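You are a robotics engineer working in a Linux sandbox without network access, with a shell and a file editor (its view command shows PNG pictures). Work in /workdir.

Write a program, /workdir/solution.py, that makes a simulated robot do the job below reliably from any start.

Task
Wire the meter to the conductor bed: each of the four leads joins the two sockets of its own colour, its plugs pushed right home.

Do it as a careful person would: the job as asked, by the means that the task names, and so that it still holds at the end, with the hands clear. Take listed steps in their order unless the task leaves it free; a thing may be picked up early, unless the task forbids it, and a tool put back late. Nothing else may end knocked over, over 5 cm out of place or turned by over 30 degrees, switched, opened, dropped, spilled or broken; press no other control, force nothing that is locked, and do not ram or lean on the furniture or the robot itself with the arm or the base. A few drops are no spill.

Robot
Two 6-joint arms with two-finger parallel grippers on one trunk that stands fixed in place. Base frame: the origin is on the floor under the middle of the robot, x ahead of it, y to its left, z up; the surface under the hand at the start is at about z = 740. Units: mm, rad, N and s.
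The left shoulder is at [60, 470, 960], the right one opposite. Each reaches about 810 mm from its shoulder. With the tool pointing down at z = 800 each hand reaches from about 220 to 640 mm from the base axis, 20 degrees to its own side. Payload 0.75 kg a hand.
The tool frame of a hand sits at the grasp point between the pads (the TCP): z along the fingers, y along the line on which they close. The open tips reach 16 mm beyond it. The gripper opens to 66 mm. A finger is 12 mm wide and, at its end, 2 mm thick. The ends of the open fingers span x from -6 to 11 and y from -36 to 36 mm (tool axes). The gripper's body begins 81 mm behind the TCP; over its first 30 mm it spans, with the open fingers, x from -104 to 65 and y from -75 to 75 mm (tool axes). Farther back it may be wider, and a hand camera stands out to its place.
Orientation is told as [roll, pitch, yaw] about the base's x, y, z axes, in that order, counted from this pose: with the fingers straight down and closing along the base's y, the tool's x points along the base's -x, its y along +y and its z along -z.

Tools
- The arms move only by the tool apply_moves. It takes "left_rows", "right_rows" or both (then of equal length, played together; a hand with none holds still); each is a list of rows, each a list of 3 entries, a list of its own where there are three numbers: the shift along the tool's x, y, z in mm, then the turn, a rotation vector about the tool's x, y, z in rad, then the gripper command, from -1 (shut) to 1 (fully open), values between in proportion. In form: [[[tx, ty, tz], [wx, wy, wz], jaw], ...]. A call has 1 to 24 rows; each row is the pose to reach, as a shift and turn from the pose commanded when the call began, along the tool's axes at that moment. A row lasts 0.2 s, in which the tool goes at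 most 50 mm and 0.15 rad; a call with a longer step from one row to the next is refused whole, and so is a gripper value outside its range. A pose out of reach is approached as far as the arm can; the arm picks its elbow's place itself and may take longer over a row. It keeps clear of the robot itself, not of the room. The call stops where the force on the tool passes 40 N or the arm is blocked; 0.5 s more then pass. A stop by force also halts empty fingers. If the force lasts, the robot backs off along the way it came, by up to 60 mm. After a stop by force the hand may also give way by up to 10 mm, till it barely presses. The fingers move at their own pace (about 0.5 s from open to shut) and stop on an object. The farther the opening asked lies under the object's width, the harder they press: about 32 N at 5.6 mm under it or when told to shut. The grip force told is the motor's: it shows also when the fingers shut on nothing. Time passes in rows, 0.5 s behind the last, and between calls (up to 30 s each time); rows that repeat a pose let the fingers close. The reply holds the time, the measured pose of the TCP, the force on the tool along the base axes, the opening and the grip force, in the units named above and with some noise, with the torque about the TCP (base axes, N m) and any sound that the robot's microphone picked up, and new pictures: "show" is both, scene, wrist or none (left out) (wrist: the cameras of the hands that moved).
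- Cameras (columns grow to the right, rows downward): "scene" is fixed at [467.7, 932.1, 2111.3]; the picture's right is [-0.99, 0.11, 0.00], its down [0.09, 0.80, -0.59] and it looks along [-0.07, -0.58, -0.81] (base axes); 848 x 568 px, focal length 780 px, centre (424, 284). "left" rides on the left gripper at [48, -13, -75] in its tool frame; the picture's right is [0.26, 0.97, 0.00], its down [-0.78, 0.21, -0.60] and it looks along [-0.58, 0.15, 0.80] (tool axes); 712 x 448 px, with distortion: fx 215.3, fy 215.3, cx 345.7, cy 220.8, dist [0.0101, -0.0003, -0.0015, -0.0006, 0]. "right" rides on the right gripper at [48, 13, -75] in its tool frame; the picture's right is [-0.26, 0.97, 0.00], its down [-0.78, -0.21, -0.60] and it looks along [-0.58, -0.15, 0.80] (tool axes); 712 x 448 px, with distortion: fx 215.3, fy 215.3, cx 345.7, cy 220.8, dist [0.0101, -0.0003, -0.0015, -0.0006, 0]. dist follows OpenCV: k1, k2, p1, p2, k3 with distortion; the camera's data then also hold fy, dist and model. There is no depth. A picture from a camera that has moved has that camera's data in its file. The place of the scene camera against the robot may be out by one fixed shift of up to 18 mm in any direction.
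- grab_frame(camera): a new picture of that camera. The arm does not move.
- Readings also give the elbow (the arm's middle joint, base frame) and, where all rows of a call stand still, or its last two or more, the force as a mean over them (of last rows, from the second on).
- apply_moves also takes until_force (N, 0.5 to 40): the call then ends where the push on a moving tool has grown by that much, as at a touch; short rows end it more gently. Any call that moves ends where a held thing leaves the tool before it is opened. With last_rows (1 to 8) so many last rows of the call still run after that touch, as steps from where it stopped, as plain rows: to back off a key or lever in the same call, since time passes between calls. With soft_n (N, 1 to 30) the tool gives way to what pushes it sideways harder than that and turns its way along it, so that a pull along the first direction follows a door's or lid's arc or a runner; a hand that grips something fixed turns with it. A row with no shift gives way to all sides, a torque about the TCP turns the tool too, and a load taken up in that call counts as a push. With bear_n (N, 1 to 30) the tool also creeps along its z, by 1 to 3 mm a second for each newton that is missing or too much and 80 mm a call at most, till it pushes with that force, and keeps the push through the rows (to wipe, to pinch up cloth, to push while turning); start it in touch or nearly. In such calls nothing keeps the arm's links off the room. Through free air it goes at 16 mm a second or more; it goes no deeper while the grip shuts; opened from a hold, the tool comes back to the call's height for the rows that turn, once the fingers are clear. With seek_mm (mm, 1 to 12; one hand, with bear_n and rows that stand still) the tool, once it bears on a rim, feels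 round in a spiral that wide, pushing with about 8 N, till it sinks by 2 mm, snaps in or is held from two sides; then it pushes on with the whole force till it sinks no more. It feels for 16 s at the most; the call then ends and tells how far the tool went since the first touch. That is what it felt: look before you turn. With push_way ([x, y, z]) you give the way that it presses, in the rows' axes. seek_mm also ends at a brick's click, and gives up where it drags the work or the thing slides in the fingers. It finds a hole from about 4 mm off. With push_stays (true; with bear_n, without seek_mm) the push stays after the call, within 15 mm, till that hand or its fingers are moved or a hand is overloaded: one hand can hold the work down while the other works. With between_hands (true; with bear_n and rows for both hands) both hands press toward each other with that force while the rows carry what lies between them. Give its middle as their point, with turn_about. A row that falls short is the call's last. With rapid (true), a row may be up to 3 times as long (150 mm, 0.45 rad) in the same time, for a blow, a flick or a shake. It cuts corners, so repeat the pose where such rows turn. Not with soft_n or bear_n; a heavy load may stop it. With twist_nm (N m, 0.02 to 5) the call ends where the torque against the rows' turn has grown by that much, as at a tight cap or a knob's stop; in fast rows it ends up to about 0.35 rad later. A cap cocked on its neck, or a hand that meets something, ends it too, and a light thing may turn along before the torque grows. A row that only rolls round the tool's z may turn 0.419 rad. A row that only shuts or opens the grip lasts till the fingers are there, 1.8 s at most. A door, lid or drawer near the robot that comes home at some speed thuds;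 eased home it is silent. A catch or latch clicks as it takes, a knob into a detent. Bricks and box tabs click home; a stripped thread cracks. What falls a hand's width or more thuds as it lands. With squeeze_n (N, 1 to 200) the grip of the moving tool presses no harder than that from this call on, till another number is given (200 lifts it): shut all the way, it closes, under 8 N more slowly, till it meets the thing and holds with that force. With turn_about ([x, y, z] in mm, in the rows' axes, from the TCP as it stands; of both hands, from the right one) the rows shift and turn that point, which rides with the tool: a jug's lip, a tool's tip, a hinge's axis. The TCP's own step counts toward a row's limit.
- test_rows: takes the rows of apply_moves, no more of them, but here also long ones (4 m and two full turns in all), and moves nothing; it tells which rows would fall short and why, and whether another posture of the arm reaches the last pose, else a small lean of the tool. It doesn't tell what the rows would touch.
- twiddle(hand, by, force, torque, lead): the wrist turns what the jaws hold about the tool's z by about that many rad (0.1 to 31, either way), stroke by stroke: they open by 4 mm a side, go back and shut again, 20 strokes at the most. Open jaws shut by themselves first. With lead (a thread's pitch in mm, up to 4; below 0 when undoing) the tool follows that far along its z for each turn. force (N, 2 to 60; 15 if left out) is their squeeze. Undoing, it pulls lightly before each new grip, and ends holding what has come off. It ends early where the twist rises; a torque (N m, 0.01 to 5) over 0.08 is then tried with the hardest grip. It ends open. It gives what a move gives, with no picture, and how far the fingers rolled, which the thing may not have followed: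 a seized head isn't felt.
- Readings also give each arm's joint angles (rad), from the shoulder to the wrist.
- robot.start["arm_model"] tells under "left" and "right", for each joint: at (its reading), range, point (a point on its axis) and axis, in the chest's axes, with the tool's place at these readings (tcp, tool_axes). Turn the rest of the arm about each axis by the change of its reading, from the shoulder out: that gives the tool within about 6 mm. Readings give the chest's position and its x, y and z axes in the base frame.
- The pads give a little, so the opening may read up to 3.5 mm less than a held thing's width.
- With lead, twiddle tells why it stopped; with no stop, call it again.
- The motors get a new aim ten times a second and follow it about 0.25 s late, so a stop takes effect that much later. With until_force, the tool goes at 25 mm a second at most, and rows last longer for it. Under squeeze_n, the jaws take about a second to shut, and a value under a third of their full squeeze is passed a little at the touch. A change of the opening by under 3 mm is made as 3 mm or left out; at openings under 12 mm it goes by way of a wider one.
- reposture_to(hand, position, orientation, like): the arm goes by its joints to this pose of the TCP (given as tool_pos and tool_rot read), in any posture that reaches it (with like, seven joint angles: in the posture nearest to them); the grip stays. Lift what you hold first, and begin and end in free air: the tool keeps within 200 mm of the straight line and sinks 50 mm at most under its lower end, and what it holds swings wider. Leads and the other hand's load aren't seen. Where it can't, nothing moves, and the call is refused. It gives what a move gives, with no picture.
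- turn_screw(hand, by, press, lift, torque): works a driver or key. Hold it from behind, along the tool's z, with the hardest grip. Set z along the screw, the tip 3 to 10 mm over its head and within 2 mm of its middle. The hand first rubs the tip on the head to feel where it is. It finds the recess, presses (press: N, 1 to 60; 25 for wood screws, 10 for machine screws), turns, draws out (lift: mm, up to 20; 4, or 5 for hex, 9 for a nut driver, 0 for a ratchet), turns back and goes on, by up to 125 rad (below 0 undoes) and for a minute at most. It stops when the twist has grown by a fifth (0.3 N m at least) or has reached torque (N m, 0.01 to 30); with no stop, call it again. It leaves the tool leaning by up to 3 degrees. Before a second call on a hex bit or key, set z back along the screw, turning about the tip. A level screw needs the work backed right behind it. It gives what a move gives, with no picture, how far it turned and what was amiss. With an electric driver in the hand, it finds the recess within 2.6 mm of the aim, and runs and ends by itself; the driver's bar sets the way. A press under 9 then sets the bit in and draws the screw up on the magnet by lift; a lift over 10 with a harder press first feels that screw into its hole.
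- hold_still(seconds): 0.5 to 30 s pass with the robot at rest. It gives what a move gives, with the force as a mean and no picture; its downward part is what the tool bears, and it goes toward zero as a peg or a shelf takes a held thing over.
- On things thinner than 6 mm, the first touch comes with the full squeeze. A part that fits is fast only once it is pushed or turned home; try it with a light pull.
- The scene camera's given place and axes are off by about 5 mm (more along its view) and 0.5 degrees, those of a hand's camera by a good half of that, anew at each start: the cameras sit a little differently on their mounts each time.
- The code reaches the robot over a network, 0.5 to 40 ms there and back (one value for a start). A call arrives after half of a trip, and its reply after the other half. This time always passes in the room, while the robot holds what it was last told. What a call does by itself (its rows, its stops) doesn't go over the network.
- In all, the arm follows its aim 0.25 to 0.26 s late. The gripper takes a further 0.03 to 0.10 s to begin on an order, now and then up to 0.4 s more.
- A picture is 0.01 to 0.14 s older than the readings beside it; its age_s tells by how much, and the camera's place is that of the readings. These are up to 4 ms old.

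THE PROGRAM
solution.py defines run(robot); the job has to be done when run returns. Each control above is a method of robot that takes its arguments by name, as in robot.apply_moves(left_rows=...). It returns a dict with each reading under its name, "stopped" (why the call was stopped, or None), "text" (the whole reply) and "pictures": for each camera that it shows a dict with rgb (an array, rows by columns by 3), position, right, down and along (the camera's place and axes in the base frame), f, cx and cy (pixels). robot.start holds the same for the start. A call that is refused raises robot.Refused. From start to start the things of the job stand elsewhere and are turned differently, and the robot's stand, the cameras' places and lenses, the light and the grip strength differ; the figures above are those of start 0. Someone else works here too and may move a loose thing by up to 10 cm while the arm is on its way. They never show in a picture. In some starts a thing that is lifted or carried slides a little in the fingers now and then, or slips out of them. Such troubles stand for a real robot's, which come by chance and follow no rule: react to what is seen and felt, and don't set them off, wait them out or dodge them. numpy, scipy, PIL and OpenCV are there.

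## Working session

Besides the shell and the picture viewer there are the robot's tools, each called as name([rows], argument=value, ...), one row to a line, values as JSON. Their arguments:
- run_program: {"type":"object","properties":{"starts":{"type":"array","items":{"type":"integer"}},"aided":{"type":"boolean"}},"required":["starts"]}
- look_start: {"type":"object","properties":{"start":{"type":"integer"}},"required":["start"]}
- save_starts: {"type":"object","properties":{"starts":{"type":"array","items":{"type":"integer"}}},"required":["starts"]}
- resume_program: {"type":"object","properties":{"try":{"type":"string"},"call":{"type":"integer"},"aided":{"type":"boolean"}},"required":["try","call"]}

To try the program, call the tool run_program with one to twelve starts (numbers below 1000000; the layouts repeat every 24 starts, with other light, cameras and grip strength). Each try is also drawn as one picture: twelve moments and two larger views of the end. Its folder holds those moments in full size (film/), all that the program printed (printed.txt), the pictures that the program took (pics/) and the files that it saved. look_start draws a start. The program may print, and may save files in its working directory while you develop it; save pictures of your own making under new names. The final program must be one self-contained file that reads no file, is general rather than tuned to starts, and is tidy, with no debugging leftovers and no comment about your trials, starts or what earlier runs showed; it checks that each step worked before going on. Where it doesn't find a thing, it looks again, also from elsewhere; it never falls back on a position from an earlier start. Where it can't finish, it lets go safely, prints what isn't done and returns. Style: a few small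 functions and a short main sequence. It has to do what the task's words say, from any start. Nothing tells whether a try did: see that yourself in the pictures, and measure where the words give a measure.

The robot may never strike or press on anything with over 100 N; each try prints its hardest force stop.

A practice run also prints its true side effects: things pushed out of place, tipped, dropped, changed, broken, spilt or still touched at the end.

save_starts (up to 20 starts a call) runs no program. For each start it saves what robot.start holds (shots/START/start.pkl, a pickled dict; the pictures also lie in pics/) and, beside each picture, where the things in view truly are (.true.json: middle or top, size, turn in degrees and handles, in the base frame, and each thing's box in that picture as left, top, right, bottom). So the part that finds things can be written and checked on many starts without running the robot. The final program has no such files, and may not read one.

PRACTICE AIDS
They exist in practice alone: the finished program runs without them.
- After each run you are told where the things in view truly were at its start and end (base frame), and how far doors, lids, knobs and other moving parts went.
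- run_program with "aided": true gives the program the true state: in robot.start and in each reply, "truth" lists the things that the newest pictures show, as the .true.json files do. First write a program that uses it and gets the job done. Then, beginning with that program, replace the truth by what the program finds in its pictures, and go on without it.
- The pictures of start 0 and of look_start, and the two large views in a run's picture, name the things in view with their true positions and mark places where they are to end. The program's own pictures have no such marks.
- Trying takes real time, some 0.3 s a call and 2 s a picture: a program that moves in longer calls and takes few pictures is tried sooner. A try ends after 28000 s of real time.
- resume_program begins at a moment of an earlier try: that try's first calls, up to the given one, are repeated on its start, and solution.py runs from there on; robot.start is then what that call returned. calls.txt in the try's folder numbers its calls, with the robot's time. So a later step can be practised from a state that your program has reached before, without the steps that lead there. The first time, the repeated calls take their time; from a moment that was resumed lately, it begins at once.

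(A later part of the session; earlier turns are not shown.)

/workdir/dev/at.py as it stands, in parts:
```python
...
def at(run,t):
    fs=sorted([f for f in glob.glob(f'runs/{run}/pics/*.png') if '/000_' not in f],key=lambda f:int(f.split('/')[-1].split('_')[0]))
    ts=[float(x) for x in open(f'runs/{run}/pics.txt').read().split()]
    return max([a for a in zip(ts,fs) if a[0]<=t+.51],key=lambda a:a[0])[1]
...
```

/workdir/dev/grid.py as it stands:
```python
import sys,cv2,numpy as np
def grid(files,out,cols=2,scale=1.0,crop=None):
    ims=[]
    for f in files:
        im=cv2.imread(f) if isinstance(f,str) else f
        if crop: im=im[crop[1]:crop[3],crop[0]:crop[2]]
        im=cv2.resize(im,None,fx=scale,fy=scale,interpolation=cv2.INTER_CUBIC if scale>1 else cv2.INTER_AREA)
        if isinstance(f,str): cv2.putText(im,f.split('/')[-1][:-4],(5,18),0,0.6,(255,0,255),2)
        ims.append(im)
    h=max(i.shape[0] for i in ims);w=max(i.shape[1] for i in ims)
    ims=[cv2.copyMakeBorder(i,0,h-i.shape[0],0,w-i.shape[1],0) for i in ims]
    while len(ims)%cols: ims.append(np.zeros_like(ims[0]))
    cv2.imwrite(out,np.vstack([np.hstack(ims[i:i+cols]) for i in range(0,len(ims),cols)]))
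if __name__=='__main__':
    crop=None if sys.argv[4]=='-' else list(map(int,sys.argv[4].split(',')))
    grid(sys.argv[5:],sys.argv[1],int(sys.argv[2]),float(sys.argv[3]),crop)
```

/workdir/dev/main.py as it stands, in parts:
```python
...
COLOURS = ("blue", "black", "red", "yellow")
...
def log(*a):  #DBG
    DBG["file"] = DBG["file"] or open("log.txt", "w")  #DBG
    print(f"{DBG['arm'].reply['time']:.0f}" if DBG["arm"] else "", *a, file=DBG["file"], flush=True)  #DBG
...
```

```bash
cd /workdir && sed -n 920,1400p dev/main.py
```

```text
def pinch(arm, p, R, ajar=False, gentle=False):
    """Lower the fingertips till they feel the table and shut them; if asked, in two steps with a new touch between."""
    depth = 2.5
    for jaw in [AJAR, 0] if ajar else [0]:
        for depth in np.arange(depth, 11, 3):
            arm.go(p - depth * UP, R, 5)
            short = arm.p[2] - p[2] + depth
            log("  down", depth, arm.p - p, arm.reply[arm.side + "_force"])  #DBG
            if short > 1.3:
                break
        if short > 4:
            depth -= short - 3
            arm.go(p - depth * UP, R, 5)
        arm.grip(jaw, gentle)
    log("  shut", arm.p - p, arm.width, arm.reply[arm.side + "_grasp_force"])  #DBG


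def pick_up(arm, plug, sockets, choosy):
    """Take a plug from the table; gives its pose in tool axes."""
    arm.jaw = OPEN
    plug = hover_over(arm, plug, sockets)
    cost, lean, roll = plan_grip(arm, plug, sockets)
    log("  grip", cost, np.degrees([lean, roll]), "room", round(clearance(*grip_pose(plug, lean, roll), sockets)), plug.crowded)  #DBG
    if cost == np.inf or clearance(*grip_pose(plug, lean, roll), sockets) < TIGHT or choosy and plug.crowded > 0.7:
        raise Hemmed(plug)
    plug = come_down(arm, plug, lean, roll, lying_plugs)
    p, R = grip_pose(plug, lean, roll)
    pinch(arm, p, R, ajar=abs(roll) > 0.25)
    if not 8 < arm.width < THICK:
        raise Hemmed(plug)
    arm.go(*roomy(arm, arm.p + 9 * UP - 22 * plug.way, R, sockets, 55), 8)
    view = arm.look(*roomy(arm, np.r_[arm.p[:2], TABLE + 80], R, sockets, 95))
    held = held_plug(view, plug.colour)
    log("  held", getattr(view, "held", None), arm.width, held and overlaid(view, Thing(held.colour, arm.p + arm.R @ held.at, arm.R @ held.way)))  #DBG
    if held and overlaid(view, Thing(held.colour, arm.p + arm.R @ held.at, arm.R @ held.way)) > 0.08:
        arm.go(p + 10 * UP - 10 * plug.way, R, 10)
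        raise Hemmed(plug)
    return held


def detour(piece, plug):
    """How far a piece of cord is from lying just behind a plug, with a toll on the bends that would join them."""
    chord = (plug.at - 15 * plug.way - piece.at + BEHIND * piece.way)[:2] + 1e-6
    bends = np.arccos(np.clip([unit(chord) @ plug.way[:2], abs(unit(chord) @ piece.way[:2])], -1, 1))
    return abs(np.linalg.norm(chord) - 53) + 1.5 * np.linalg.norm(chord) * bends @ bends


def choose_piece(arm, plug, sockets):
    """Look for the cord behind a plug; gives the piece of it that is best to grip, with the lean for that."""
    behind, options = plug.at - 68 * plug.way, []
    for height in (170, 135, 220):
        p = np.r_[max(behind[0], 270), behind[1], TABLE + height]
        view = arm.overlook(*roomy(arm, p, hand_axes(0), sockets, 80))
        pieces = free_pieces(view, plug.colour, sockets, before_panels(p, sockets, 80), 190)
        costs = [detour(piece, plug) + 200 * piece.crowded + 70 * len(tried(piece, arm.tugs)) for piece in pieces]
        for k in np.argsort(costs)[:40]:
            cost, lean, _ = plan_grip(arm, pieces[k], sockets, 0)
            if cost < np.inf and clearance(*grip_pose(pieces[k], lean, 0), sockets) > TIGHT:
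                options.append((costs[k] + cost + 15 * (pieces[k].way @ plug.way < 0), pieces[k], lean))
        log("  piece", len(pieces), [(round(o[0]), o[1].at, o[1].way, o[1].dbg, o[2]) for o in sorted(options, key=lambda o: o[0])[:1]])  #DBG
        if any(cost < 150 for cost, *_ in options):
            break
    if not options:
        raise Setback("no piece of the cord can be gripped")
    return min(options, key=lambda option: option[0])[1:]


def tug(arm, plug, sockets, spot):
    """Take a loose lead by its cord, behind a plug that cannot be gripped, and draw the plug out to a clear spot."""
    piece, lean = choose_piece(arm, plug, sockets)
    arm.tugs.append((arm, piece))
    p, R = grip_pose(piece, lean, 0)
    arm.jaw = OPEN
    arm.go(*roomy(arm, p + 70 * UP, R, sockets, 55))
    piece = come_down(arm, piece, lean, 0, cord_pieces)
    p, R = grip_pose(piece, lean, 0)
    pinch(arm, p, R, gentle=True)
    if not 0.8 < arm.width < THICK:
        raise Setback("the fingers missed the cord")
    length = np.linalg.norm(plug.at - p) + 160 * (plug.score == 0)
    away = piece.way * np.sign(piece.way @ (p - plug.at))
    above = np.r_[spot[:2] + min(length, 60) * away[:2], TABLE + np.clip(length, 90, 220)]
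    end = np.r_[above[0], above[1] + 0.7 * arm.sign * max(0, length - 80), p[2] + 8]
    log("  tug", plug.at, p, length, above, end)  #DBG
    for place in (p + 20 * away + 65 * UP, above, end):
        arm.go(*roomy(arm, place, R, sockets, 70), 15)
    log("  tugged", arm.width, truth(arm, plug.colour, arm.p))  #DBG
    let_go(arm)


def let_go(arm):
    arm.grip(OPEN)
    arm.go(arm.p + 60 * UP, arm.R, 12)


def lean_of(held):
    return np.arctan2(held.way[2], -held.way[0])


def sits_well(arm, held):
    """Whether the plug alone is in the fingers, straight and with enough of it standing out."""
    if held is None or not arm.holds() or arm.width > THICK:
        return False
    ahead = (held.at - GRIP) @ held.way
    low = (held.at - GRIP - ahead * held.way)[2]
    return 9.5 < ahead < 26 and low < 3.5 and -0.17 < lean_of(held) - LEAN < 0.25


def lay_down(arm, held, spot):
    """Lay the plug on the table, its pin towards the panels."""
    lean = np.clip(lean_of(held), -0.3, 0.7) if held else LEAN
    R = hand_axes(0, lean, plan_roll(arm, spot, heading(0))[1] / 2)
    corners = both_sides(FINGER[:3] + [0, BARREL, 0])
    if held:
        corners = np.r_[corners, [held.at + back * held.way - R.T @ UP * BARREL for back in (0, -30)]]
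    p = np.r_[spot[:2], TABLE + 1 - (corners @ R.T)[:, 2].min()]
    arm.go(p + 55 * UP, R)
    with suppress(Setback):
        arm.go(p, R, 10)
    let_go(arm)


def aligned(arm, held, socket):
    """The tool's axes that put the held plug in line with a socket; a little nose up, as the push tips it down."""
    return hand_axes(angles(socket.way)[0], lean_of(held) + 0.035, plan_roll(arm, socket.at, socket.way)[1])


def pin_at(held, socket, R, gap, side=0.0, high=0.0):
    """The tool's place with the pin's tip this far in front of a socket."""
    tip = socket.at - gap * socket.way + side * np.cross(UP, socket.way) + high * UP
    return tip - R @ (held.at + PIN * held.way)


def tip_of(arm, held, socket):
    """Where the pin's tip is against the socket's mouth: how deep, how far aside and how high."""
    offset = arm.p + arm.R @ (held.at + PIN * held.way) - socket.at
    return np.array([socket.way, np.cross(UP, socket.way), UP]) @ offset


def sight(arm, held, socket, gap, sides, doubt):
    """Measure a socket from in front of it, between the fingers; gives the view that showed it."""
    R = aligned(arm, held, socket)
    for side in sides:
        view = arm.look(pin_at(held, socket, R, gap, -arm.sign * side), R, 10)
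        spots = socket.at + lattice([0], around(0.7 * gap, 1.5), around(0.7 * gap, 1.5))
        ring = next(find_rings(view, socket.colour, spots, socket.way, doubt), None)
        log("  sight", gap, side, "ring", ring and ring.at, ring and ring.way - socket.way, getattr(view, "ring", None), "tip-ring", ring and view.p + view.R @ (held.at + PIN * held.way) - ring.at, turn_of(arm.skew), truth(arm, held.colour, socket.at))  #DBG
        if ring:
            socket.at = arm.trim(ring, socket.way)
            return view
    raise Setback("the socket does not show between the fingers")


def likeliest(misses):
    """Where to try the pin next. Meeting the panel late or early tells of an error along the line of sight."""
    places = lattice(around(6, 0.5), around(8, 0.5))
    depth = np.mean([1.2] + [miss[0] for miss in misses])
    chance = np.exp(-(((places - [0, 0.2 - 0.55 * depth]) / [2.5, 3]) ** 2).sum(1))
    for miss in misses:
        chance *= 1 - 0.9 * np.exp(-(np.linalg.norm(places - miss[1:], axis=1) / 1.8) ** 4)
    return places[chance.argmax()]


def enter(arm, held, socket):
    """Line the pin up and try it under a light push, till it slides in; gives the tool's level for that."""
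    misses = []
    for _ in range(8):
        view = sight(arm, held, socket, 45, (0, 14, 24, -14), 0.1)
        held = held_plug(view, held.colour)
        log("  held", getattr(view, "held", None), arm.width)  #DBG
        if not sits_well(arm, held):
            raise Setback("the plug has shifted in the fingers")
        with suppress(Setback):
            sight(arm, held, socket, 20, (0, 5, 9), 0.005)
        R, place = aligned(arm, held, socket), likeliest(misses)
        for gap, step in ((6, 5), (-1, 3)):
            arm.go(pin_at(held, socket, R, gap, *place), R, step)
        level, tips = arm.p[2], []
        e0 = tip_of(arm, held, socket)  #DBG
        for force in (6, 14, 18):
            arm.press(socket.way, force, level)
            tips.append(tip_of(arm, held, socket))
        if 1.5 < tips[-1][0] - tips[0][0] < 4:
            arm.press(socket.way, 18, level, 4)
            tips.append(tip_of(arm, held, socket))
        log("  enter", place, e0, *tips, arm.reply[arm.side + "_force"], truth(arm, held.colour, socket.at))  #DBG
        if tips[-1][0] > min(9, tips[0][0] + 4):
            return level
        misses.append(tips[0])
        arm.relax()
        arm.go(arm.p - 20 * socket.way, R, 6)
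    raise Setback("the pin does not find the socket")


def press_home(arm, socket, level):
    """Push till the plug snaps in, let go and look at it."""
    for force in [22] if socket.home else (22, 25, 28):
        if arm.snapped:
            break
        arm.press(socket.way, force, level, 6)
        log("  press", force, *arm.dbg, arm.p, arm.reply[arm.side + "_force"], arm.reply.get("heard"), truth(arm, socket.colour, socket.at))  #DBG
    if arm.snapped:
        arm.press(socket.way, 16, arm.p[2])
    arm.relax()
    socket.home |= arm.snapped
    socket.snapped |= arm.snapped
    arm.grip(OPEN)
    log("  home", arm.snapped, truth(arm, socket.colour, socket.at))  #DBG
    arm.go(arm.p - 40 * arm.R[:, 2], arm.R, 8)
    if inspect(arm, socket) and socket.gap is not None:
        socket.home = socket.gap < (5 if socket.home else 2)


def take_hold(arm, socket):
    """Grip a plug that is in its socket; gives its pose in tool axes."""
    held = Thing(socket.colour, GRIP + BEHIND * pin_way(LEAN), pin_way(LEAN))
    R = aligned(arm, held, socket)
    p = pin_at(held, socket, R, max(socket.gap, 2) - PIN, high=-1)
    arm.jaw, arm.snapped = OPEN, False
    arm.go(p - 30 * R[:, 2], R)
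    arm.go(p, R, 6)
    arm.grip(0)
    if not arm.holds():
        socket.home = False
        raise Setback("the fingers missed the plug")
    return held


def plug_in(arm, held, socket, spare=2):
    """Carry a plug to its socket, tipping off any cord that hangs on its pin. One that will not go home starts anew."""
    side = arm.sign * max(arm.sign * socket.at[1], 60)
    arm.go(np.array([socket.at[0] - 185, side, TABLE + LOOP_HEIGHT]), hand_axes(0, -0.5))
    R = aligned(arm, held, socket)
    arm.go(pin_at(held, socket, R, 60, high=25), R)
    arm.snapped = False
    level = enter(arm, held, socket)
    socket.gap = 5.0
    press_home(arm, socket, level)
    arm = handiest((arm, arm.other), socket)
    if stands_out(socket):
        secure(arm, socket)
    if stands_out(socket) and spare:
        plug_in(arm, unplug(arm, socket), socket, spare - 1)


def secure(arm, socket):
    """Look at a socket again and press its plug with a fresh grip: once, and further while it seems to stand out."""
    inspect(arm, socket)
    for tries in range(3):
        if socket.gap is not None and not (tries and socket.home):
            socket.home &= socket.gap < 5
            take_hold(arm, socket)
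            press_home(arm, socket, arm.p[2])
    socket.home |= socket.snapped and socket.gap < 6


def unplug(arm, socket):
    """Work a plug out of its socket; gives its pose in tool axes."""
    if not inspect(arm, socket) or socket.gap is None:
        raise Setback("the plug does not show in its socket")
    held = take_hold(arm, socket)
    socket.home, start = False, arm.p
    for force in range(14, 27, 2):
        arm.press(-socket.way, force, start[2], 6)
        log("  pull", force, *arm.dbg, arm.p - start, arm.width, arm.reply[arm.side + "_force"])  #DBG
        if (start - arm.p) @ socket.way > PIN and arm.holds():
            arm.go(start - 50 * socket.way, aligned(arm, held, socket), 8)
            socket.gap, socket.snapped = None, False
            return held
    arm.relax()
    arm.grip(OPEN)
    raise Setback("the plug does not come out")


def lift_free(arm, socket):
    """Unplug a lead and lift it till it hangs free, let its other plug down on the open table and plug in again."""
    held = unplug(arm, socket)
    front, side = socket.at[0] - 165, arm.sign * socket.at[1]
    for x, y, z, lean in ((front + 20, side, 200, 0.6), (front, 220, HANG + 170, 1.5),
                          (front, 50 if side > 150 else side + 150, HANG, 1.4), (270, side, 300, 0.7)):
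        arm.go(np.array([x, arm.sign * y, TABLE + z]), hand_axes(0, lean), 16)
        arm.send([arm.aim], "scene"); log("  lifted", arm.p, arm.width, arm.reply[arm.side + "_force"], [np.int32(t["centre"]).tolist() for t in arm.reply.get("truth", []) if t["name"].startswith(socket.colour) and "plug" in t["name"]])  #DBG
    plug_in(arm, held, socket)


def back_away(arm, sockets, spot):
    """Draw back from the panels, lay down whatever is held and lift the open hand."""
    arm.relax()
    if not arm.holds():
        arm.grip(OPEN)
    if arm.p[2] > TABLE + 35:
        arm.go(*roomy(arm, arm.p, arm.R, sockets, 75), 8)
    arm.go(np.r_[arm.p[:2] - 40 * arm.R[:2, 2], max(arm.p[2], TABLE + 80)], arm.R, 12)
    if arm.holds():
        lay_down(arm, None, spot)


def recover(arm, sockets, spot):
    """Free the hand after a setback. Where a cord holds it back, it puts its plug down right there."""
    for _ in range(3):
        with suppress(Setback):
            back_away(arm, sockets, spot)
            return
        with suppress(Setback):
            if arm.holds():
                arm.go(np.r_[arm.p[:2], TABLE + 25], arm.R, 8)
        with suppress(Setback):
            arm.grip(OPEN)


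@contextmanager
def recovery(arms, sockets, spot):
    try:
        yield
    except Setback:
        log("SETBACK", __import__("sys").exc_info()[1])  #DBG
        recover(max(arms, key=lambda arm: arm.busy), sockets, spot)


# ---------------------------------------------------------------- the job

def free_plug(arm, plug, sockets, spot):
    """Bring a plug that cannot be gripped out into the open, by its cord or by the lead's other plug."""
    if arm.p[2] < TABLE + 50:
        let_go(arm)
    filled = started(plug, sockets)
    if filled:
        lift_free(handiest((arm, arm.other), filled), filled)
    else:
        tug(arm if arm.sign * (plug.at - 68 * plug.way)[1] > -25 else arm.other, plug, sockets, spot)


def move_plug(arm, plug, socket, sockets, spot, tries):
    """Put a plug into its socket, or else bring it where it is better to get at."""
    try:
        if started(plug, sockets) and plug.colour not in DBG.setdefault("forced", []) and FORCE: DBG["forced"].append(plug.colour); raise Hemmed(plug)  #DBG
        if plug.score == 0 or tries == 2:
            raise Hemmed(plug)
        held = pick_up(arm, plug, sockets, choosy=tries == 0)
    except Hemmed as hemmed:
        log("HEMMED")  #DBG
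        free_plug(arm, hemmed.args[0], sockets, spot)
        return
    if socket and sits_well(arm, held):
        plug_in(arm, held, socket)
    else:
        log("  lay down", spot)  #DBG
        lay_down(arm, held, spot)


def search(arms, sockets, attempts):
    """Look the whole table over; gives the views, and the plugs that show or else where they are likely to be."""
    views = {arm: survey(arm, sockets, wide=True) for arm in arms}
    plugs = {arm: loose_plugs(views[arm], sockets) for arm in arms}
    if not choose_job(arms, sum(plugs.values(), []), sockets, attempts):
        hidden = [hidden_plug(sum(views.values(), []), colour, sockets) for colour in unfinished(sockets)]
        plugs[arms[0]] += [plug for plug in hidden if plug]
    return views, plugs


def fill_sockets(arms, sockets):
    """Bring plug after plug to its socket, looking the table over again after each."""
    views = {arm: survey(arm, sockets) for arm in arms}
    plugs, attempts = {arm: loose_plugs(views[arm], sockets) for arm in arms}, []
    for _ in range(24):
        if DBG["arm"].reply["time"] > LIMIT: return  #DBG
        job = choose_job(arms, sum(plugs.values(), []), sockets, attempts)
        if job is None and unfinished(sockets):
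            views, plugs = search(arms, sockets, attempts)
            job = choose_job(arms, sum(plugs.values(), []), sockets, attempts)
        if job is None:
            return
        arm, plug, socket = job
        log("JOB", arm.side, plug.colour, plug.at, "->", socket and socket.at)  #DBG
        seen, side = sum(views.values(), []), arm.sign * np.clip(arm.sign * plug.at[1], 70, 250)
        spot = clear_spot(seen, sockets, plug.at, (side - 80, side + 80) if socket else (-30, 30))
        with recovery(arms, sockets, clear_spot(seen, sockets, plug.at, (plug.at[1] - 50, plug.at[1] + 50))):
            move_plug(arm, plug, socket, sockets, spot, len(tried(plug, attempts)))
        if socket is None or socket.gap is None:
            attempts.append((arm, plug))
        arm = arm if arm.busy else arm.other
        views[arm] = survey(arm, sockets)
        arm.send([arm.aim], "scene"); log("STATE", [(t["name"][:3], *np.int32(t["centre"]).tolist()) for t in arm.reply.get("truth", []) if "plug" in t["name"]])  #DBG
        plugs[arm] = loose_plugs(views[arm], sockets)
        plugs[arm.other] = [other for other in plugs[arm.other] if other.colour != plug.colour]


def check_sockets(arms, sockets):
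    """Go over all the plugs again, since a dragged cord may have drawn one out a little."""
    log("JOB", "check", "all", [0, 0], "->", None)  #DBG
    for socket in sorted(sockets, key=lambda socket: socket.at[1]):
        with recovery(arms, sockets, np.array([350, 0, TABLE])):
            secure(handiest(arms, socket), socket)


def report(sockets):
    for colour in COLOURS:
        count = sum(socket.home for socket in sockets if socket.colour == colour)
        if count < 2:
            print(f"Not done: the {colour} lead has only {count} of its 2 plugs pushed home.")


def run(robot):
    arms = left, right = Arm(robot, "left"), Arm(robot, "right")
    left.other, right.other = right, left
    for arm in arms:
        arm.find_fingers()
        log(arm.side, arm.offset)  #DBG
    with suppress(Setback):
        right.park()
    sockets = find_sockets(arms)
    for _ in range(4):
        if DBG["arm"].reply["time"] > LIMIT: break  #DBG
        if not all(socket.home for socket in sockets):
            fill_sockets(arms, sockets)
            check_sockets(arms, sockets)
    for arm in arms:
        with suppress(Setback):
            arm.park()
    report(sockets)
```

```bash
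cd /workdir && cat dev/seg.sh dev/pics.py; dev/seg.sh 046_start83 690 860 260
```

```text
#!/bin/bash
# seg.sh run t0 t1 [width]
awk -v a=$2 -v b=$3 '$1>=a && $1<=b' /workdir/runs/$1/log.txt | grep -vE "^[0-9]+ (survey|  jobs)" | sed -E 's/array\(//g; s/np.float64//g; s/\]\)/]/g; s/ +/ /g; s/\[ /[/g; s/stopped in row//; s/\(the readings are.*one//; s/; the commanded pose is now the measured one//; s/([0-9]\.[0-9][0-9])[0-9]+/\1/g' | cut -c1-${4:-220}
# pics.py run t0 t1 [cols scale] : pictures taken between two sim times (pics.txt if there, else approx)
import sys,json,glob,os
sys.path.insert(0,'dev')
from grid import grid
import cv2,numpy as np
run,t0,t1=sys.argv[1],float(sys.argv[2]),float(sys.argv[3])
fs=sorted([f for f in glob.glob(f'runs/{run}/pics/*.png') if '/000_' not in f],key=lambda f:int(f.split('/')[-1].split('_')[0]))
calls=[float(l.split()[1]) for l in open(f'runs/{run}/calls.txt')]
n=np.array([int(f.split('/')[-1].split('_')[0]) for f in fs])
if os.path.exists(f'runs/{run}/pics.txt'): ts=[float(x) for x in open(f'runs/{run}/pics.txt').read().split()]
else: ts=np.interp(n*len(calls)/(n[-1]+2),np.arange(1,len(calls)+1),calls)
ims=[]
for f,t in zip(fs,ts):
    if t0<=t<=t1:
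        im=cv2.imread(f);im=cv2.rotate(im,cv2.ROTATE_180) if 'scene' not in f else im
        cv2.putText(im,f"{f.split('/')[-1][:-4]} t={t:.0f}",(5,25),0,.9,(255,0,255),2);ims.append(im)
grid(ims,'view/a.png',int(sys.argv[4]) if len(sys.argv)>4 else 3,float(sys.argv[5]) if len(sys.argv)>5 else .7)
print(len(ims))
693 home True ([517.0, -380.0, 782.0], 90, 87.0)
696 inspect right black [522.72 -376.87 784.67] seated [523.15 -376.97 784.76 -0.01 0.01 0.96 0.98 0.91] ring None ([517.0, -380.0, 782.0], 90, 87.0)
703 STATE [('blu', 517, -280, 782), ('blu', 517, -75, 782), ('red', 517, 25, 782), ('red', 517, 279, 782), ('bla', 517, -380, 782), ('bla', 325, -152, 746), ('yel', 517, 180, 782), ('yel', 517, -25, 782)]
703 JOB right black [333.2 -144.27 746.2 ] -> [520.87 -121.98 785.05]
709 again 60 [([328.5 , -143.51, 742.61], 75, [0.98, 0.98, 0. , 1.32])] ([325.0, -152.0, 746.0], 90, -15.0)
709 grip 9.18 [22. 0.] room 54 0.0
710 again 24 [([326.4 , -145.89, 745.17], 75, [0.94, 0.95, 0. , 1.2 ])] ([325.0, -152.0, 746.0], 90, -15.0)
712 down 2.5 [0.84 0.27 1.08] [-3.7, -4.9, 15.1]
714 shut [4.74 -1.23 0.98] 11.5 25.0
717 held [15.78 0.18 -0.02 -0.03 -0.02 1. 0.88] 11.5 0.0
725 sight 45 0 ring [521.9 -122.05 785.02] [-0. 0.01 -0.01] [1. 0.61 -0.13] tip-ring [-45.36 0.18 0.69] [0. 0.02 -0.03] ([454.0, -124.0, 785.0], 93, -94.0)
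725 held [15.17 0.46 1.49 -0.07 -0.01 0.84 0.87] 11.5
726 sight 20 0 ring [523. -123.23 784.92] [-0. -0. 0.] [0.94 0.63 -0.09] tip-ring [-21.9 -0.05 2.51] [0. 0.03 -0.02] ([479.0, -125.0, 785.0], 90, -90.0)
734 enter [0. -0.5] [-0.03 1.16 0.38] [1.73 0.11 -0.05] [5.71 -0.37 -0.22] [9.53 -0.61 0.65] [-21.1, -5.6, 0.7] ([510.0, -126.0, 783.0], 88, -87.0)
738 press 22 1 0.4 [503.3 -123.8 794.1] [-11.5, 6.3, 1.1] None ([514.0, -125.0, 782.0], 89, -88.0)
742 press 25 1 -0.1 [505.2 -123.9 793.8] [-28.1, -4.3, 3.9] snap ([515.0, -125.0, 783.0], 88, -88.0)
746 home True ([514.0, -125.0, 783.0], 89, -88.0)
748 inspect right black [522.99 -123.22 784.9 ] seated [519.45 -122.74 785.39 0. 0. 4.2 0.94 0.92] ring None ([514.0, -125.0, 783.0], 89, -88.0)
750 STATE [('blu', 517, -280, 782), ('blu', 517, -75, 782), ('red', 517, 25, 782), ('red', 517, 279, 782), ('bla', 517, -380, 782), ('bla', 514, -125, 783), ('yel', 517, 180, 782), ('yel', 517, -25, 782)]
750 JOB check all [0, 0] -> None
753 inspect right black [524.1 -376.55 784.77] seated [522.11 -377.38 785.42 -0.02 0.01 2.24 0.96 0.91] ring None ([517.0, -380.0, 782.0], 90, 89.0)
761 press 22 1 0.0 [502.8 -375.5 792.9] [-23.5, -0.5, 5.9] None ([517.0, -380.0, 782.0], 91, 97.0)
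763 home False ([517.0, -380.0, 782.0], 91, 95.0)
766 inspect right black [524.31 -376.23 785.45] seated [523.25 -376.28 785.18 -0.01 0.01 1.14 0.98 0.91] ring None ([517.0, -380.0, 782.0], 91, 95.0)
768 inspect right blue [524.45 -277.03 784.75] seated [521.89 -276.35 785.7 -0.02 0.01 2.04 0.96 0.99] ring None ([517.0, -280.0, 782.0], 90, 11.0)
776 press 22 1 0.0 [500.3 -277.1 794.8] [-26.3, -3.3, 4.7] None ([517.0, -280.0, 782.0], 91, -28.0)
778 home False ([517.0, -280.0, 782.0], 91, -43.0)
781 inspect right blue [523.93 -275.34 785.71] seated [521.84 -275.19 784.85 -0. 0. 3.06 0.96 1. ] ring None ([517.0, -280.0, 782.0], 91, -43.0)
784 inspect right black [523.64 -122.95 785.41] seated [519.1 -120.57 784.52 0.05 -0. 5.98 0.92 0.91] ring None ([514.0, -125.0, 782.0], 89, -88.0)
792 press 22 1 0.0 [501.1 -122.8 793.7] [-16.7, 2.1, 2.5] None ([515.0, -125.0, 782.0], 89, -90.0)
796 press 25 1 0.0 [501.7 -123. 793.8] [-22.3, 0.6, 4.5] None ([515.0, -125.0, 782.0], 89, -89.0)
800 press 28 1 0.1 [502.4 -122.8 793.9] [-31.6, -7.3, 4.1] None ([515.0, -125.0, 782.0], 89, -89.0)
802 home False ([514.0, -125.0, 782.0], 89, -88.0)
805 inspect right black [525.17 -123.23 784.5 ] seated [519.9 -122.69 785.29 0. 0.01 3.61 0.92 0.89] ring None ([514.0, -125.0, 782.0], 89, -88.0)
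814 press 22 1 0.0 [502. -123.2 795.1] [-23.1, -2.8, 2.0] None ([515.0, -125.0, 782.0], 90, -90.0)
818 press 25 1 -0.3 [502.5 -123.3 795.1] [-26.7, -3.8, 1.6] None ([515.0, -125.0, 782.0], 90, -90.0)
822 press 28 1 -0.3 [503.7 -123.1 794.9] [-24.9, -0.1, 3.2] None ([515.0, -125.0, 782.0], 90, -91.0)
824 home False ([514.0, -125.0, 782.0], 89, -89.0)
827 inspect right black [523.52 -122.67 785.31] seated [518.88 -123.04 784.56 -0. 0. 6.22 0.92 0.88] ring None ([514.0, -125.0, 782.0], 89, -89.0)
835 press 22 1 0.0 [499. -123.2 793.6] [-24.0, -5.8, 0.2] None ([515.0, -125.0, 782.0], 90, -90.0)
839 press 25 1 0.1 [499.5 -123.4 793.6] [-25.3, -2.4, 2.2] None ([515.0, -125.0, 782.0], 90, -90.0)
843 press 28 1 0.1 [499.9 -123.2 793.9] [-34.5, -9.3, 1.3] None ([515.0, -125.0, 782.0], 90, -90.0)
846 home False ([512.0, -125.0, 782.0], 90, -90.0)
848 inspect right black [525.1 -122.96 784.58] seated [517.59 -122.69 785.53 -0.01 0.01 5.91 0.96 0.88] ring None ([512.0, -125.0, 782.0], 90, -90.0)
850 inspect right blue [524.68 -71.79 784.59] seated [521.58 -72.26 786.13 -0.01 0. 1.55 0.9 0.96] ring None ([517.0, -75.0, 782.0], 90, 85.0)
858 press 22 1 0.0 [501.7 -72.3 795.9] [-27.2, -7.3, 4.7] None ([517.0, -75.0, 782.0], 91, -13.0)
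```

```bash
cd /workdir && python3 dev/pics.py 046_start83 715 850; ls view
```

```text
14
a.png
b.png
b_base.png
b_inv.png
b_log.png
b_log2.png
m_left_0.png
m_left_12.png
m_right_0.png
m_right_12.png
m_scene_0.png
m_scene_12.png
t7.pkl
```

View /workdir/view/a.png

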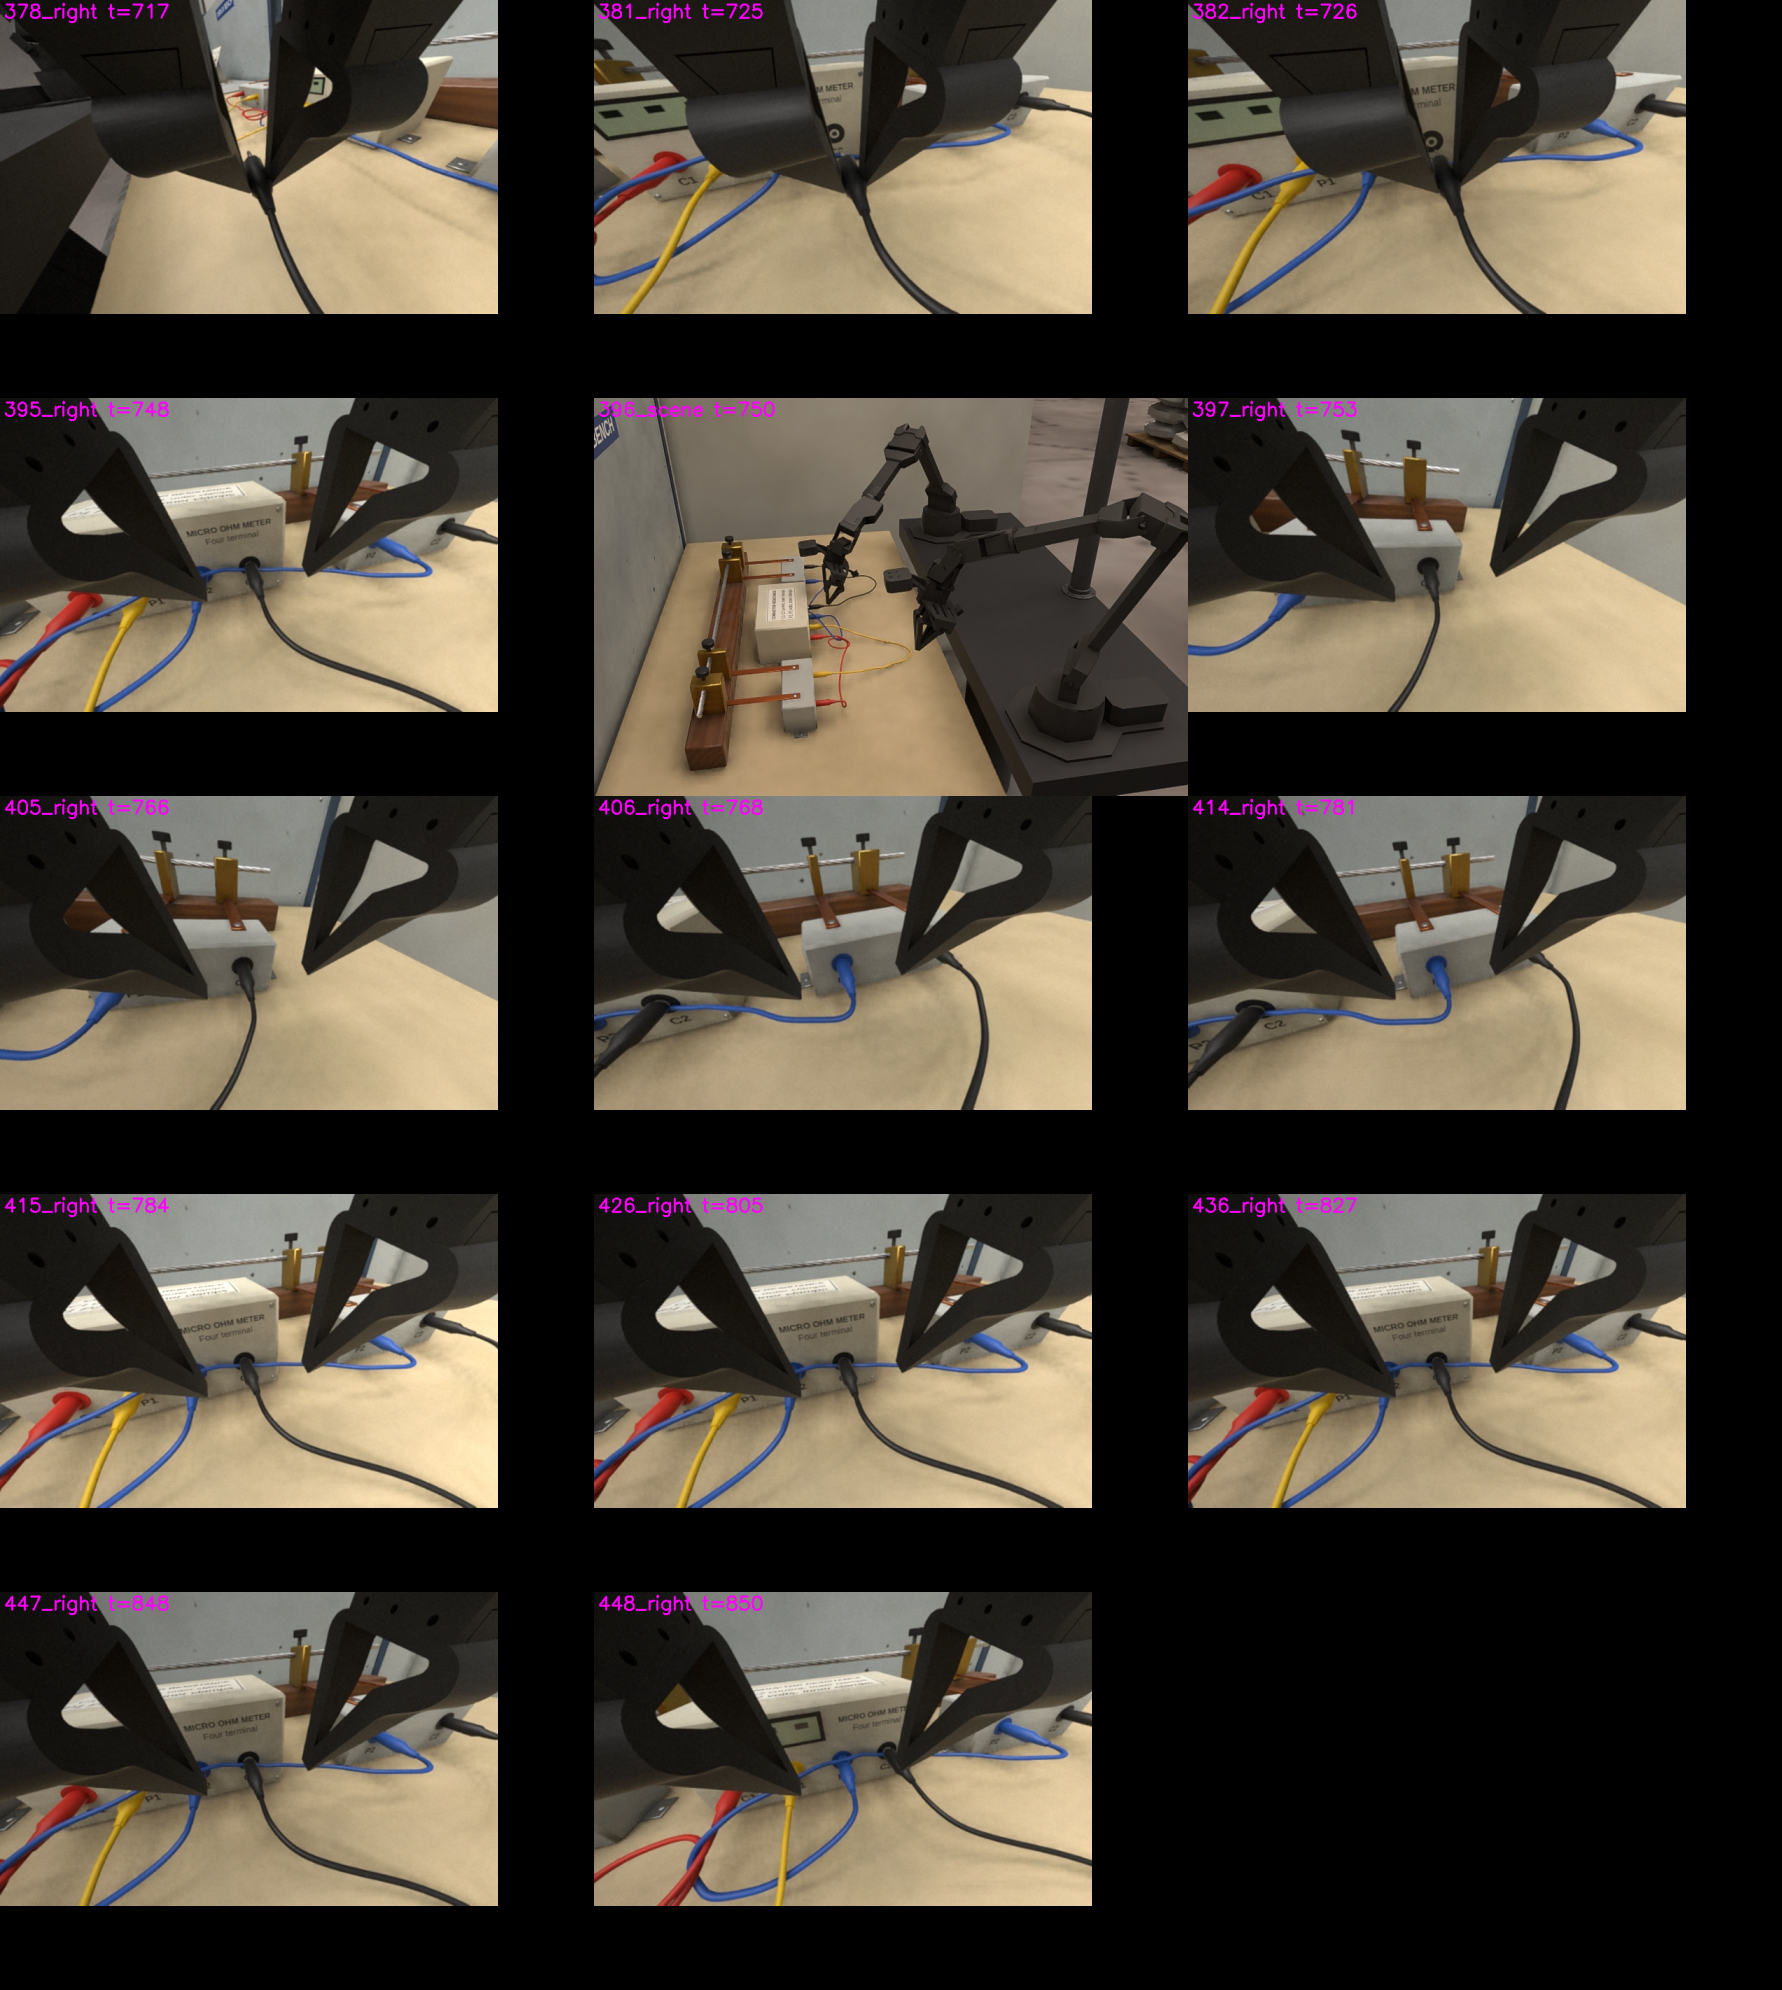

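```bash
cd /workdir && cat dev/t39.py dev/t40.py dev/fin.py dev/patchlib.py dev/sum2.sh; ls runs | sed 's/_.*//' | uniq -c | tail -20; du -sh runs; df -h . | tail -1
```

```text
exec(open('dev/main.py').read()); exec(open('dev/util.py').read())
from at import at
import re,glob,os
def off(run,side):
    for l in open(f'runs/{run}/log.txt'):
        w=l.replace('[',' ').replace(']',' ').split()
        if w[1]==side: return np.array(w[2:5],float)
out=[]
for run in sorted(os.listdir('runs')):
    if run[:3] not in ('025','026','027','028','036','039','042') or not os.path.exists(f'runs/{run}/log.txt'): continue
    prev=''
    for l in open(f'runs/{run}/log.txt'):
        if ' JOB ' in l: colour=l.split()[3]
        if ' held [' in l and 'sight 45' in prev:
            t=float(l.split()[0]); x=np.array(l[l.index('[')+1:l.index(']')].split(),float)
            try: f=at(run,t)
            except Exception as e: print(run,t,e); continue
            if 'scene' in f: continue
            v=loadview(f,off(run,'left' if 'left' in f else 'right'),13)
            way=pin_way(LEAN+x[3])+[0,x[4],0]; a=GRIP+x[0]*way+[0,x[1],-x[2]]
            A,W=v.p+v.R@a,v.R@way
            marks=plug_marks(v,A[None],W,lattice(np.arange(0,26,1.),np.arange(-7,8,1.)))[0]
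            S={c:v.shows(c,marks).reshape(26,15).astype(np.float16) for c in COLOURS}
            u=v.project(A+8*W).round().astype(int)
            out.append((run,t,colour,S,v.rgb[max(0,u[1]-40):u[1]+40,u[0]-40:u[0]+40].copy(),x))
        prev=l
pickle.dump(out,open('dev/pins.pkl','wb'));print(len(out))
import pickle,numpy as np,cv2,sys
sys.path.insert(0,'dev')
from grid import grid
D=pickle.load(open('dev/pins.pkl','rb'))
def metric(d):
    return max((float(S[4:17,[4,7,10]].astype(float).min(1).max()),c) for c,S in d[3].items() if c!=d[2])
def metric2(d):
    return max((float((S[5:17,4:11]>0.1).mean()),c) for c,S in d[3].items() if c!=d[2])
m=[(*metric2(d),metric(d)[0],d) for d in D];m.sort(key=lambda a:-a[0])
ims=[]
for a,c,b,d in m[:32]:
    im=cv2.resize(cv2.rotate(d[4][...,::-1].copy(),cv2.ROTATE_180),(240,240),interpolation=cv2.INTER_CUBIC)
    cv2.putText(im,f"{d[0][:3]}_{d[0][9:]} {d[1]:.0f}",(3,16),0,.55,(255,0,255),2);cv2.putText(im,f"{c} {a:.2f} {b:.2f}",(3,232),0,.55,(255,0,255),2);ims.append(im)
grid(ims,'view/a.png',8,.9)
# last known true x of each plug at a socket, from the aided logs
import sys,glob
for d in sorted(glob.glob(f'runs/{sys.argv[1]}_*')):
    last={}
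    for l in open(d+'/truth.txt'):
        t,side,p,things=eval(l)
        for n,c,_ in things:
            if 779<c[2]<786 and (514<c[0]<520 or 464<c[0]<470 or 505<c[0]<515): last[(n,round(c[1]/5)*5)]=(int(c[0]),int(t))
    print(d[5:],' '.join(f"{k[0]}{k[1]}:{v[0]}" for k,v in sorted(last.items(),key=lambda kv:kv[0][1]) if v[1]>t-160))
import re
s=open('dev/main.py').read()
def rep(a,b,n=1):
    global s
    assert s.count(a)>=1,a
    assert n!=1 or s.count(a)==1,(s.count(a),a)
    s=s.replace(a,b)
def func(name,new):
    global s
    m=re.search(r'^def '+name+r'\(.*?(?=^\n\n(def |class |# ---|@data)|\Z)',s,re.S|re.M)
    assert m,name
    s=s[:m.start()]+new.strip('\n')+'\n'+s[m.end():]
#!/bin/bash
for r in /workdir/runs/$1_*; do /workdir/dev/sum.sh $(basename $r) | tr '\n' ' ' | sed 's/->[-0-9]*:/:/g; s/SETBACK the/!/g; s/black/k/g; s/yellow/y/g; s/blue/b/g; s/ red/ r/g; s/ H/ /g; s/ c all (0,0)/ CHECK/g'; echo; done
     12 027
     12 028
      1 029
      1 030
      1 031
      1 032
      1 033
      1 034
      1 035
     12 036
      1 037
      1 038
      8 039
      1 040
      1 041
      8 042
      1 043
      1 044
      1 045
     12 046
8.9G	runs
/dev/vda        252G   11G   71G  13% /
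```

```bash
cd /workdir && cat dev/util.py dev/at.py; cat > dev/t41.py <<'EOF'
exec(open('dev/main.py').read()); exec(open('dev/util.py').read())
from at import at
import re,glob,os
def off(run,side):
    for l in open(f'runs/{run}/log.txt'):
        w=l.replace('[',' ').replace(']',' ').split()
        if w[1]==side: return np.array(w[2:5],float)
out=[]
for run in sorted(os.listdir('runs')):
    if run[:3] not in ('028','036','039','042','046') or not os.path.exists(f'runs/{run}/log.txt'): continue
    for l in open(f'runs/{run}/log.txt'):
        if ' inspect ' in l and 'seated [' in l and 'ring None (' in l:
            w=l.split(); t=float(w[0]); side,colour=w[2:4]
            b=re.findall(r'\[([^\]]*)\]',l)
            s=np.array(b[0].split(),float); x=np.array(b[1].split(),float); tr=np.array(eval(b[2]))
            if x[6]<0.75 or abs(tr[1]-s[1])>15 or abs(tr[2]-782)>5: continue
            try: f=at(run,t)
            except Exception as e: print(run,t,e); continue
            if side not in f: continue
            true=(517 if s[0]>500 else 467)-tr[0]
            out.append((run,t,side,colour,f,off(run,side),s,x,true))
pickle.dump(out,open('dev/seats.pkl','wb'));print(len(out))
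T=np.array([o[-1] for o in out]);G=np.array([o[-2][5] for o in out]);C=np.array([o[3] for o in out])
for t in np.unique(T):
    print(t,(T==t).sum(),np.percentile(G[T==t],[0,5,25,50,75,95,99,100]).round(1))
for c in COLOURS:
    k=(T==0)&(C==c);print(c,k.sum(),np.percentile(G[k],[0,5,25,50,75,95,99,100]).round(1))
EOF
PYTHONPATH=dev python3 dev/t41.py
```

```text
import sys;sys.path.insert(0,'dev')
from grid import grid
np.set_printoptions(precision=2,suppress=True,linewidth=200)
def mkview(r,side,shift=np.zeros(3)):
    R=Rotation.from_euler('xyz',r[side+'_tool_rot']).as_matrix()@DOWN
    return View(r['pictures'][side],np.array(r[side+'_tool_pos']),R,r[side+"_width"],shift,np.eye(3))
def calib(r,side):
    v=mkview(r,side);x,q=fit(v,v.tint['black'],lambda x:finger_outline(v,x),np.zeros(3),[10,10,10],(20,12,6,3,2),masked=False);return x,q
def draw(v,lasts,crop=None,scale=1,mask=True):
    im=v.rgb[...,::-1].astype(np.uint8).copy()
    if mask:
        for c in cv2.findContours(v.free.astype(np.uint8),cv2.RETR_LIST,cv2.CHAIN_APPROX_NONE)[0]: cv2.polylines(im,[c],True,(255,255,0),1)
    x0,y0,x1,y1=crop or (0,0,712,448);im=cv2.resize(im[y0:y1,x0:x1],None,fx=scale,fy=scale,interpolation=cv2.INTER_CUBIC)
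    for uv,found,used,miss in lasts:
        for u,ok in zip(uv,used): cv2.circle(im,tuple((((u-[x0,y0]+.5)*scale-.5)*4).round().astype(int).tolist()),4 if scale<2 else 6,(0,255,0) if ok else (255,0,255),-1,cv2.LINE_AA,2)
    return im
import json
def loadview(f,shift,width):
    d=json.load(open(f[:-4]+'.json'));d['rgb']=cv2.imread(f)[...,::-1]
    s=-1 if 'left' in f else 1
    M=np.array([d['right'],d['down'],d['along']]);T=np.array([[.26*-s,.97,0],[-.78,-.21*s,-.6],[-.58,-.15*s,.8]])
    R=Rotation.from_matrix(M.T@T).as_matrix();p=np.array(d['position'])-R@[48,13*s,-75]
    return View(d,p,R,width,np.array(shift),np.eye(3))
# at.py pattern dt cols scale run... : picture nearest to each log line matching the pattern
import sys,glob,cv2,re
sys.path.insert(0,'dev')
from grid import grid
def at(run,t):
    fs=sorted([f for f in glob.glob(f'runs/{run}/pics/*.png') if '/000_' not in f],key=lambda f:int(f.split('/')[-1].split('_')[0]))
    ts=[float(x) for x in open(f'runs/{run}/pics.txt').read().split()]
    return max([a for a in zip(ts,fs) if a[0]<=t+.51],key=lambda a:a[0])[1]
if __name__=='__main__':
    ims=[]
    for run in sys.argv[5:]:
        for l in open(f'runs/{run}/log.txt'):
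            if re.search(sys.argv[1],l):
                t=float(l.split()[0])
                for dt in map(float,sys.argv[2].split(',')):
                    f=at(run,t+dt); im=cv2.imread(f)
                    im=cv2.rotate(im,cv2.ROTATE_180)[100:,156:556].copy() if 'scene' not in f else im[100:448,250:650].copy()
                    cv2.putText(im,f"{run[4:]} {f.split('/')[-1][:3]} t{t:.0f}",(5,25),0,.8,(255,0,255),2); ims.append(im)
    grid(ims,'view/a.png',int(sys.argv[3]),float(sys.argv[4]));print(len(ims))Traceback (most recent call last):
  File "/workdir/dev/t41.py", line 1, in <module>
    exec(open('dev/main.py').read()); exec(open('dev/util.py').read())
    ~~~~^^^^^^^^^^^^^^^^^^^^^^^^^^^^
  File "<string>", line 9, in <module>
ModuleNotFoundError: No module named 'cv2'
```

```bash
cd /workdir && echo $PYTHONPATH; python3 dev/t41.py
```

```text
1629
0.0 1501 [-5.1  0.3  1.   1.6  2.4  3.7  4.9  9.1]
1.0 9 [1.9 2.1 2.4 2.6 2.8 3.9 3.9 4. ]
2.0 9 [2.3 2.4 2.4 3.7 4.4 5.8 6.5 6.6]
3.0 23 [3.6 4.  4.4 4.8 5.7 6.6 6.7 6.7]
4.0 14 [3.5 3.8 4.6 5.2 5.8 6.5 6.7 6.7]
5.0 27 [5.1 5.4 5.6 6.2 6.9 7.1 7.4 7.6]
6.0 38 [4.1 5.2 6.2 7.5 8.1 8.7 8.9 9. ]
7.0 6 [ 6.4  6.5  7.2  9.1  9.8 10.1 10.1 10.1]
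8.0 2 [9.6 9.6 9.7 9.7 9.8 9.8 9.8 9.8]
blue 380 [-5.1  0.6  1.4  1.9  2.5  3.3  4.1  4.8]
black 395 [-1.7 -0.5  0.8  1.7  3.1  4.6  5.3  7.6]
red 365 [-1.4  0.4  0.9  1.4  2.   2.8  3.5  4.5]
yellow 361 [-0.1  0.6  1.1  1.6  2.1  3.1  4.1  9.1]
```

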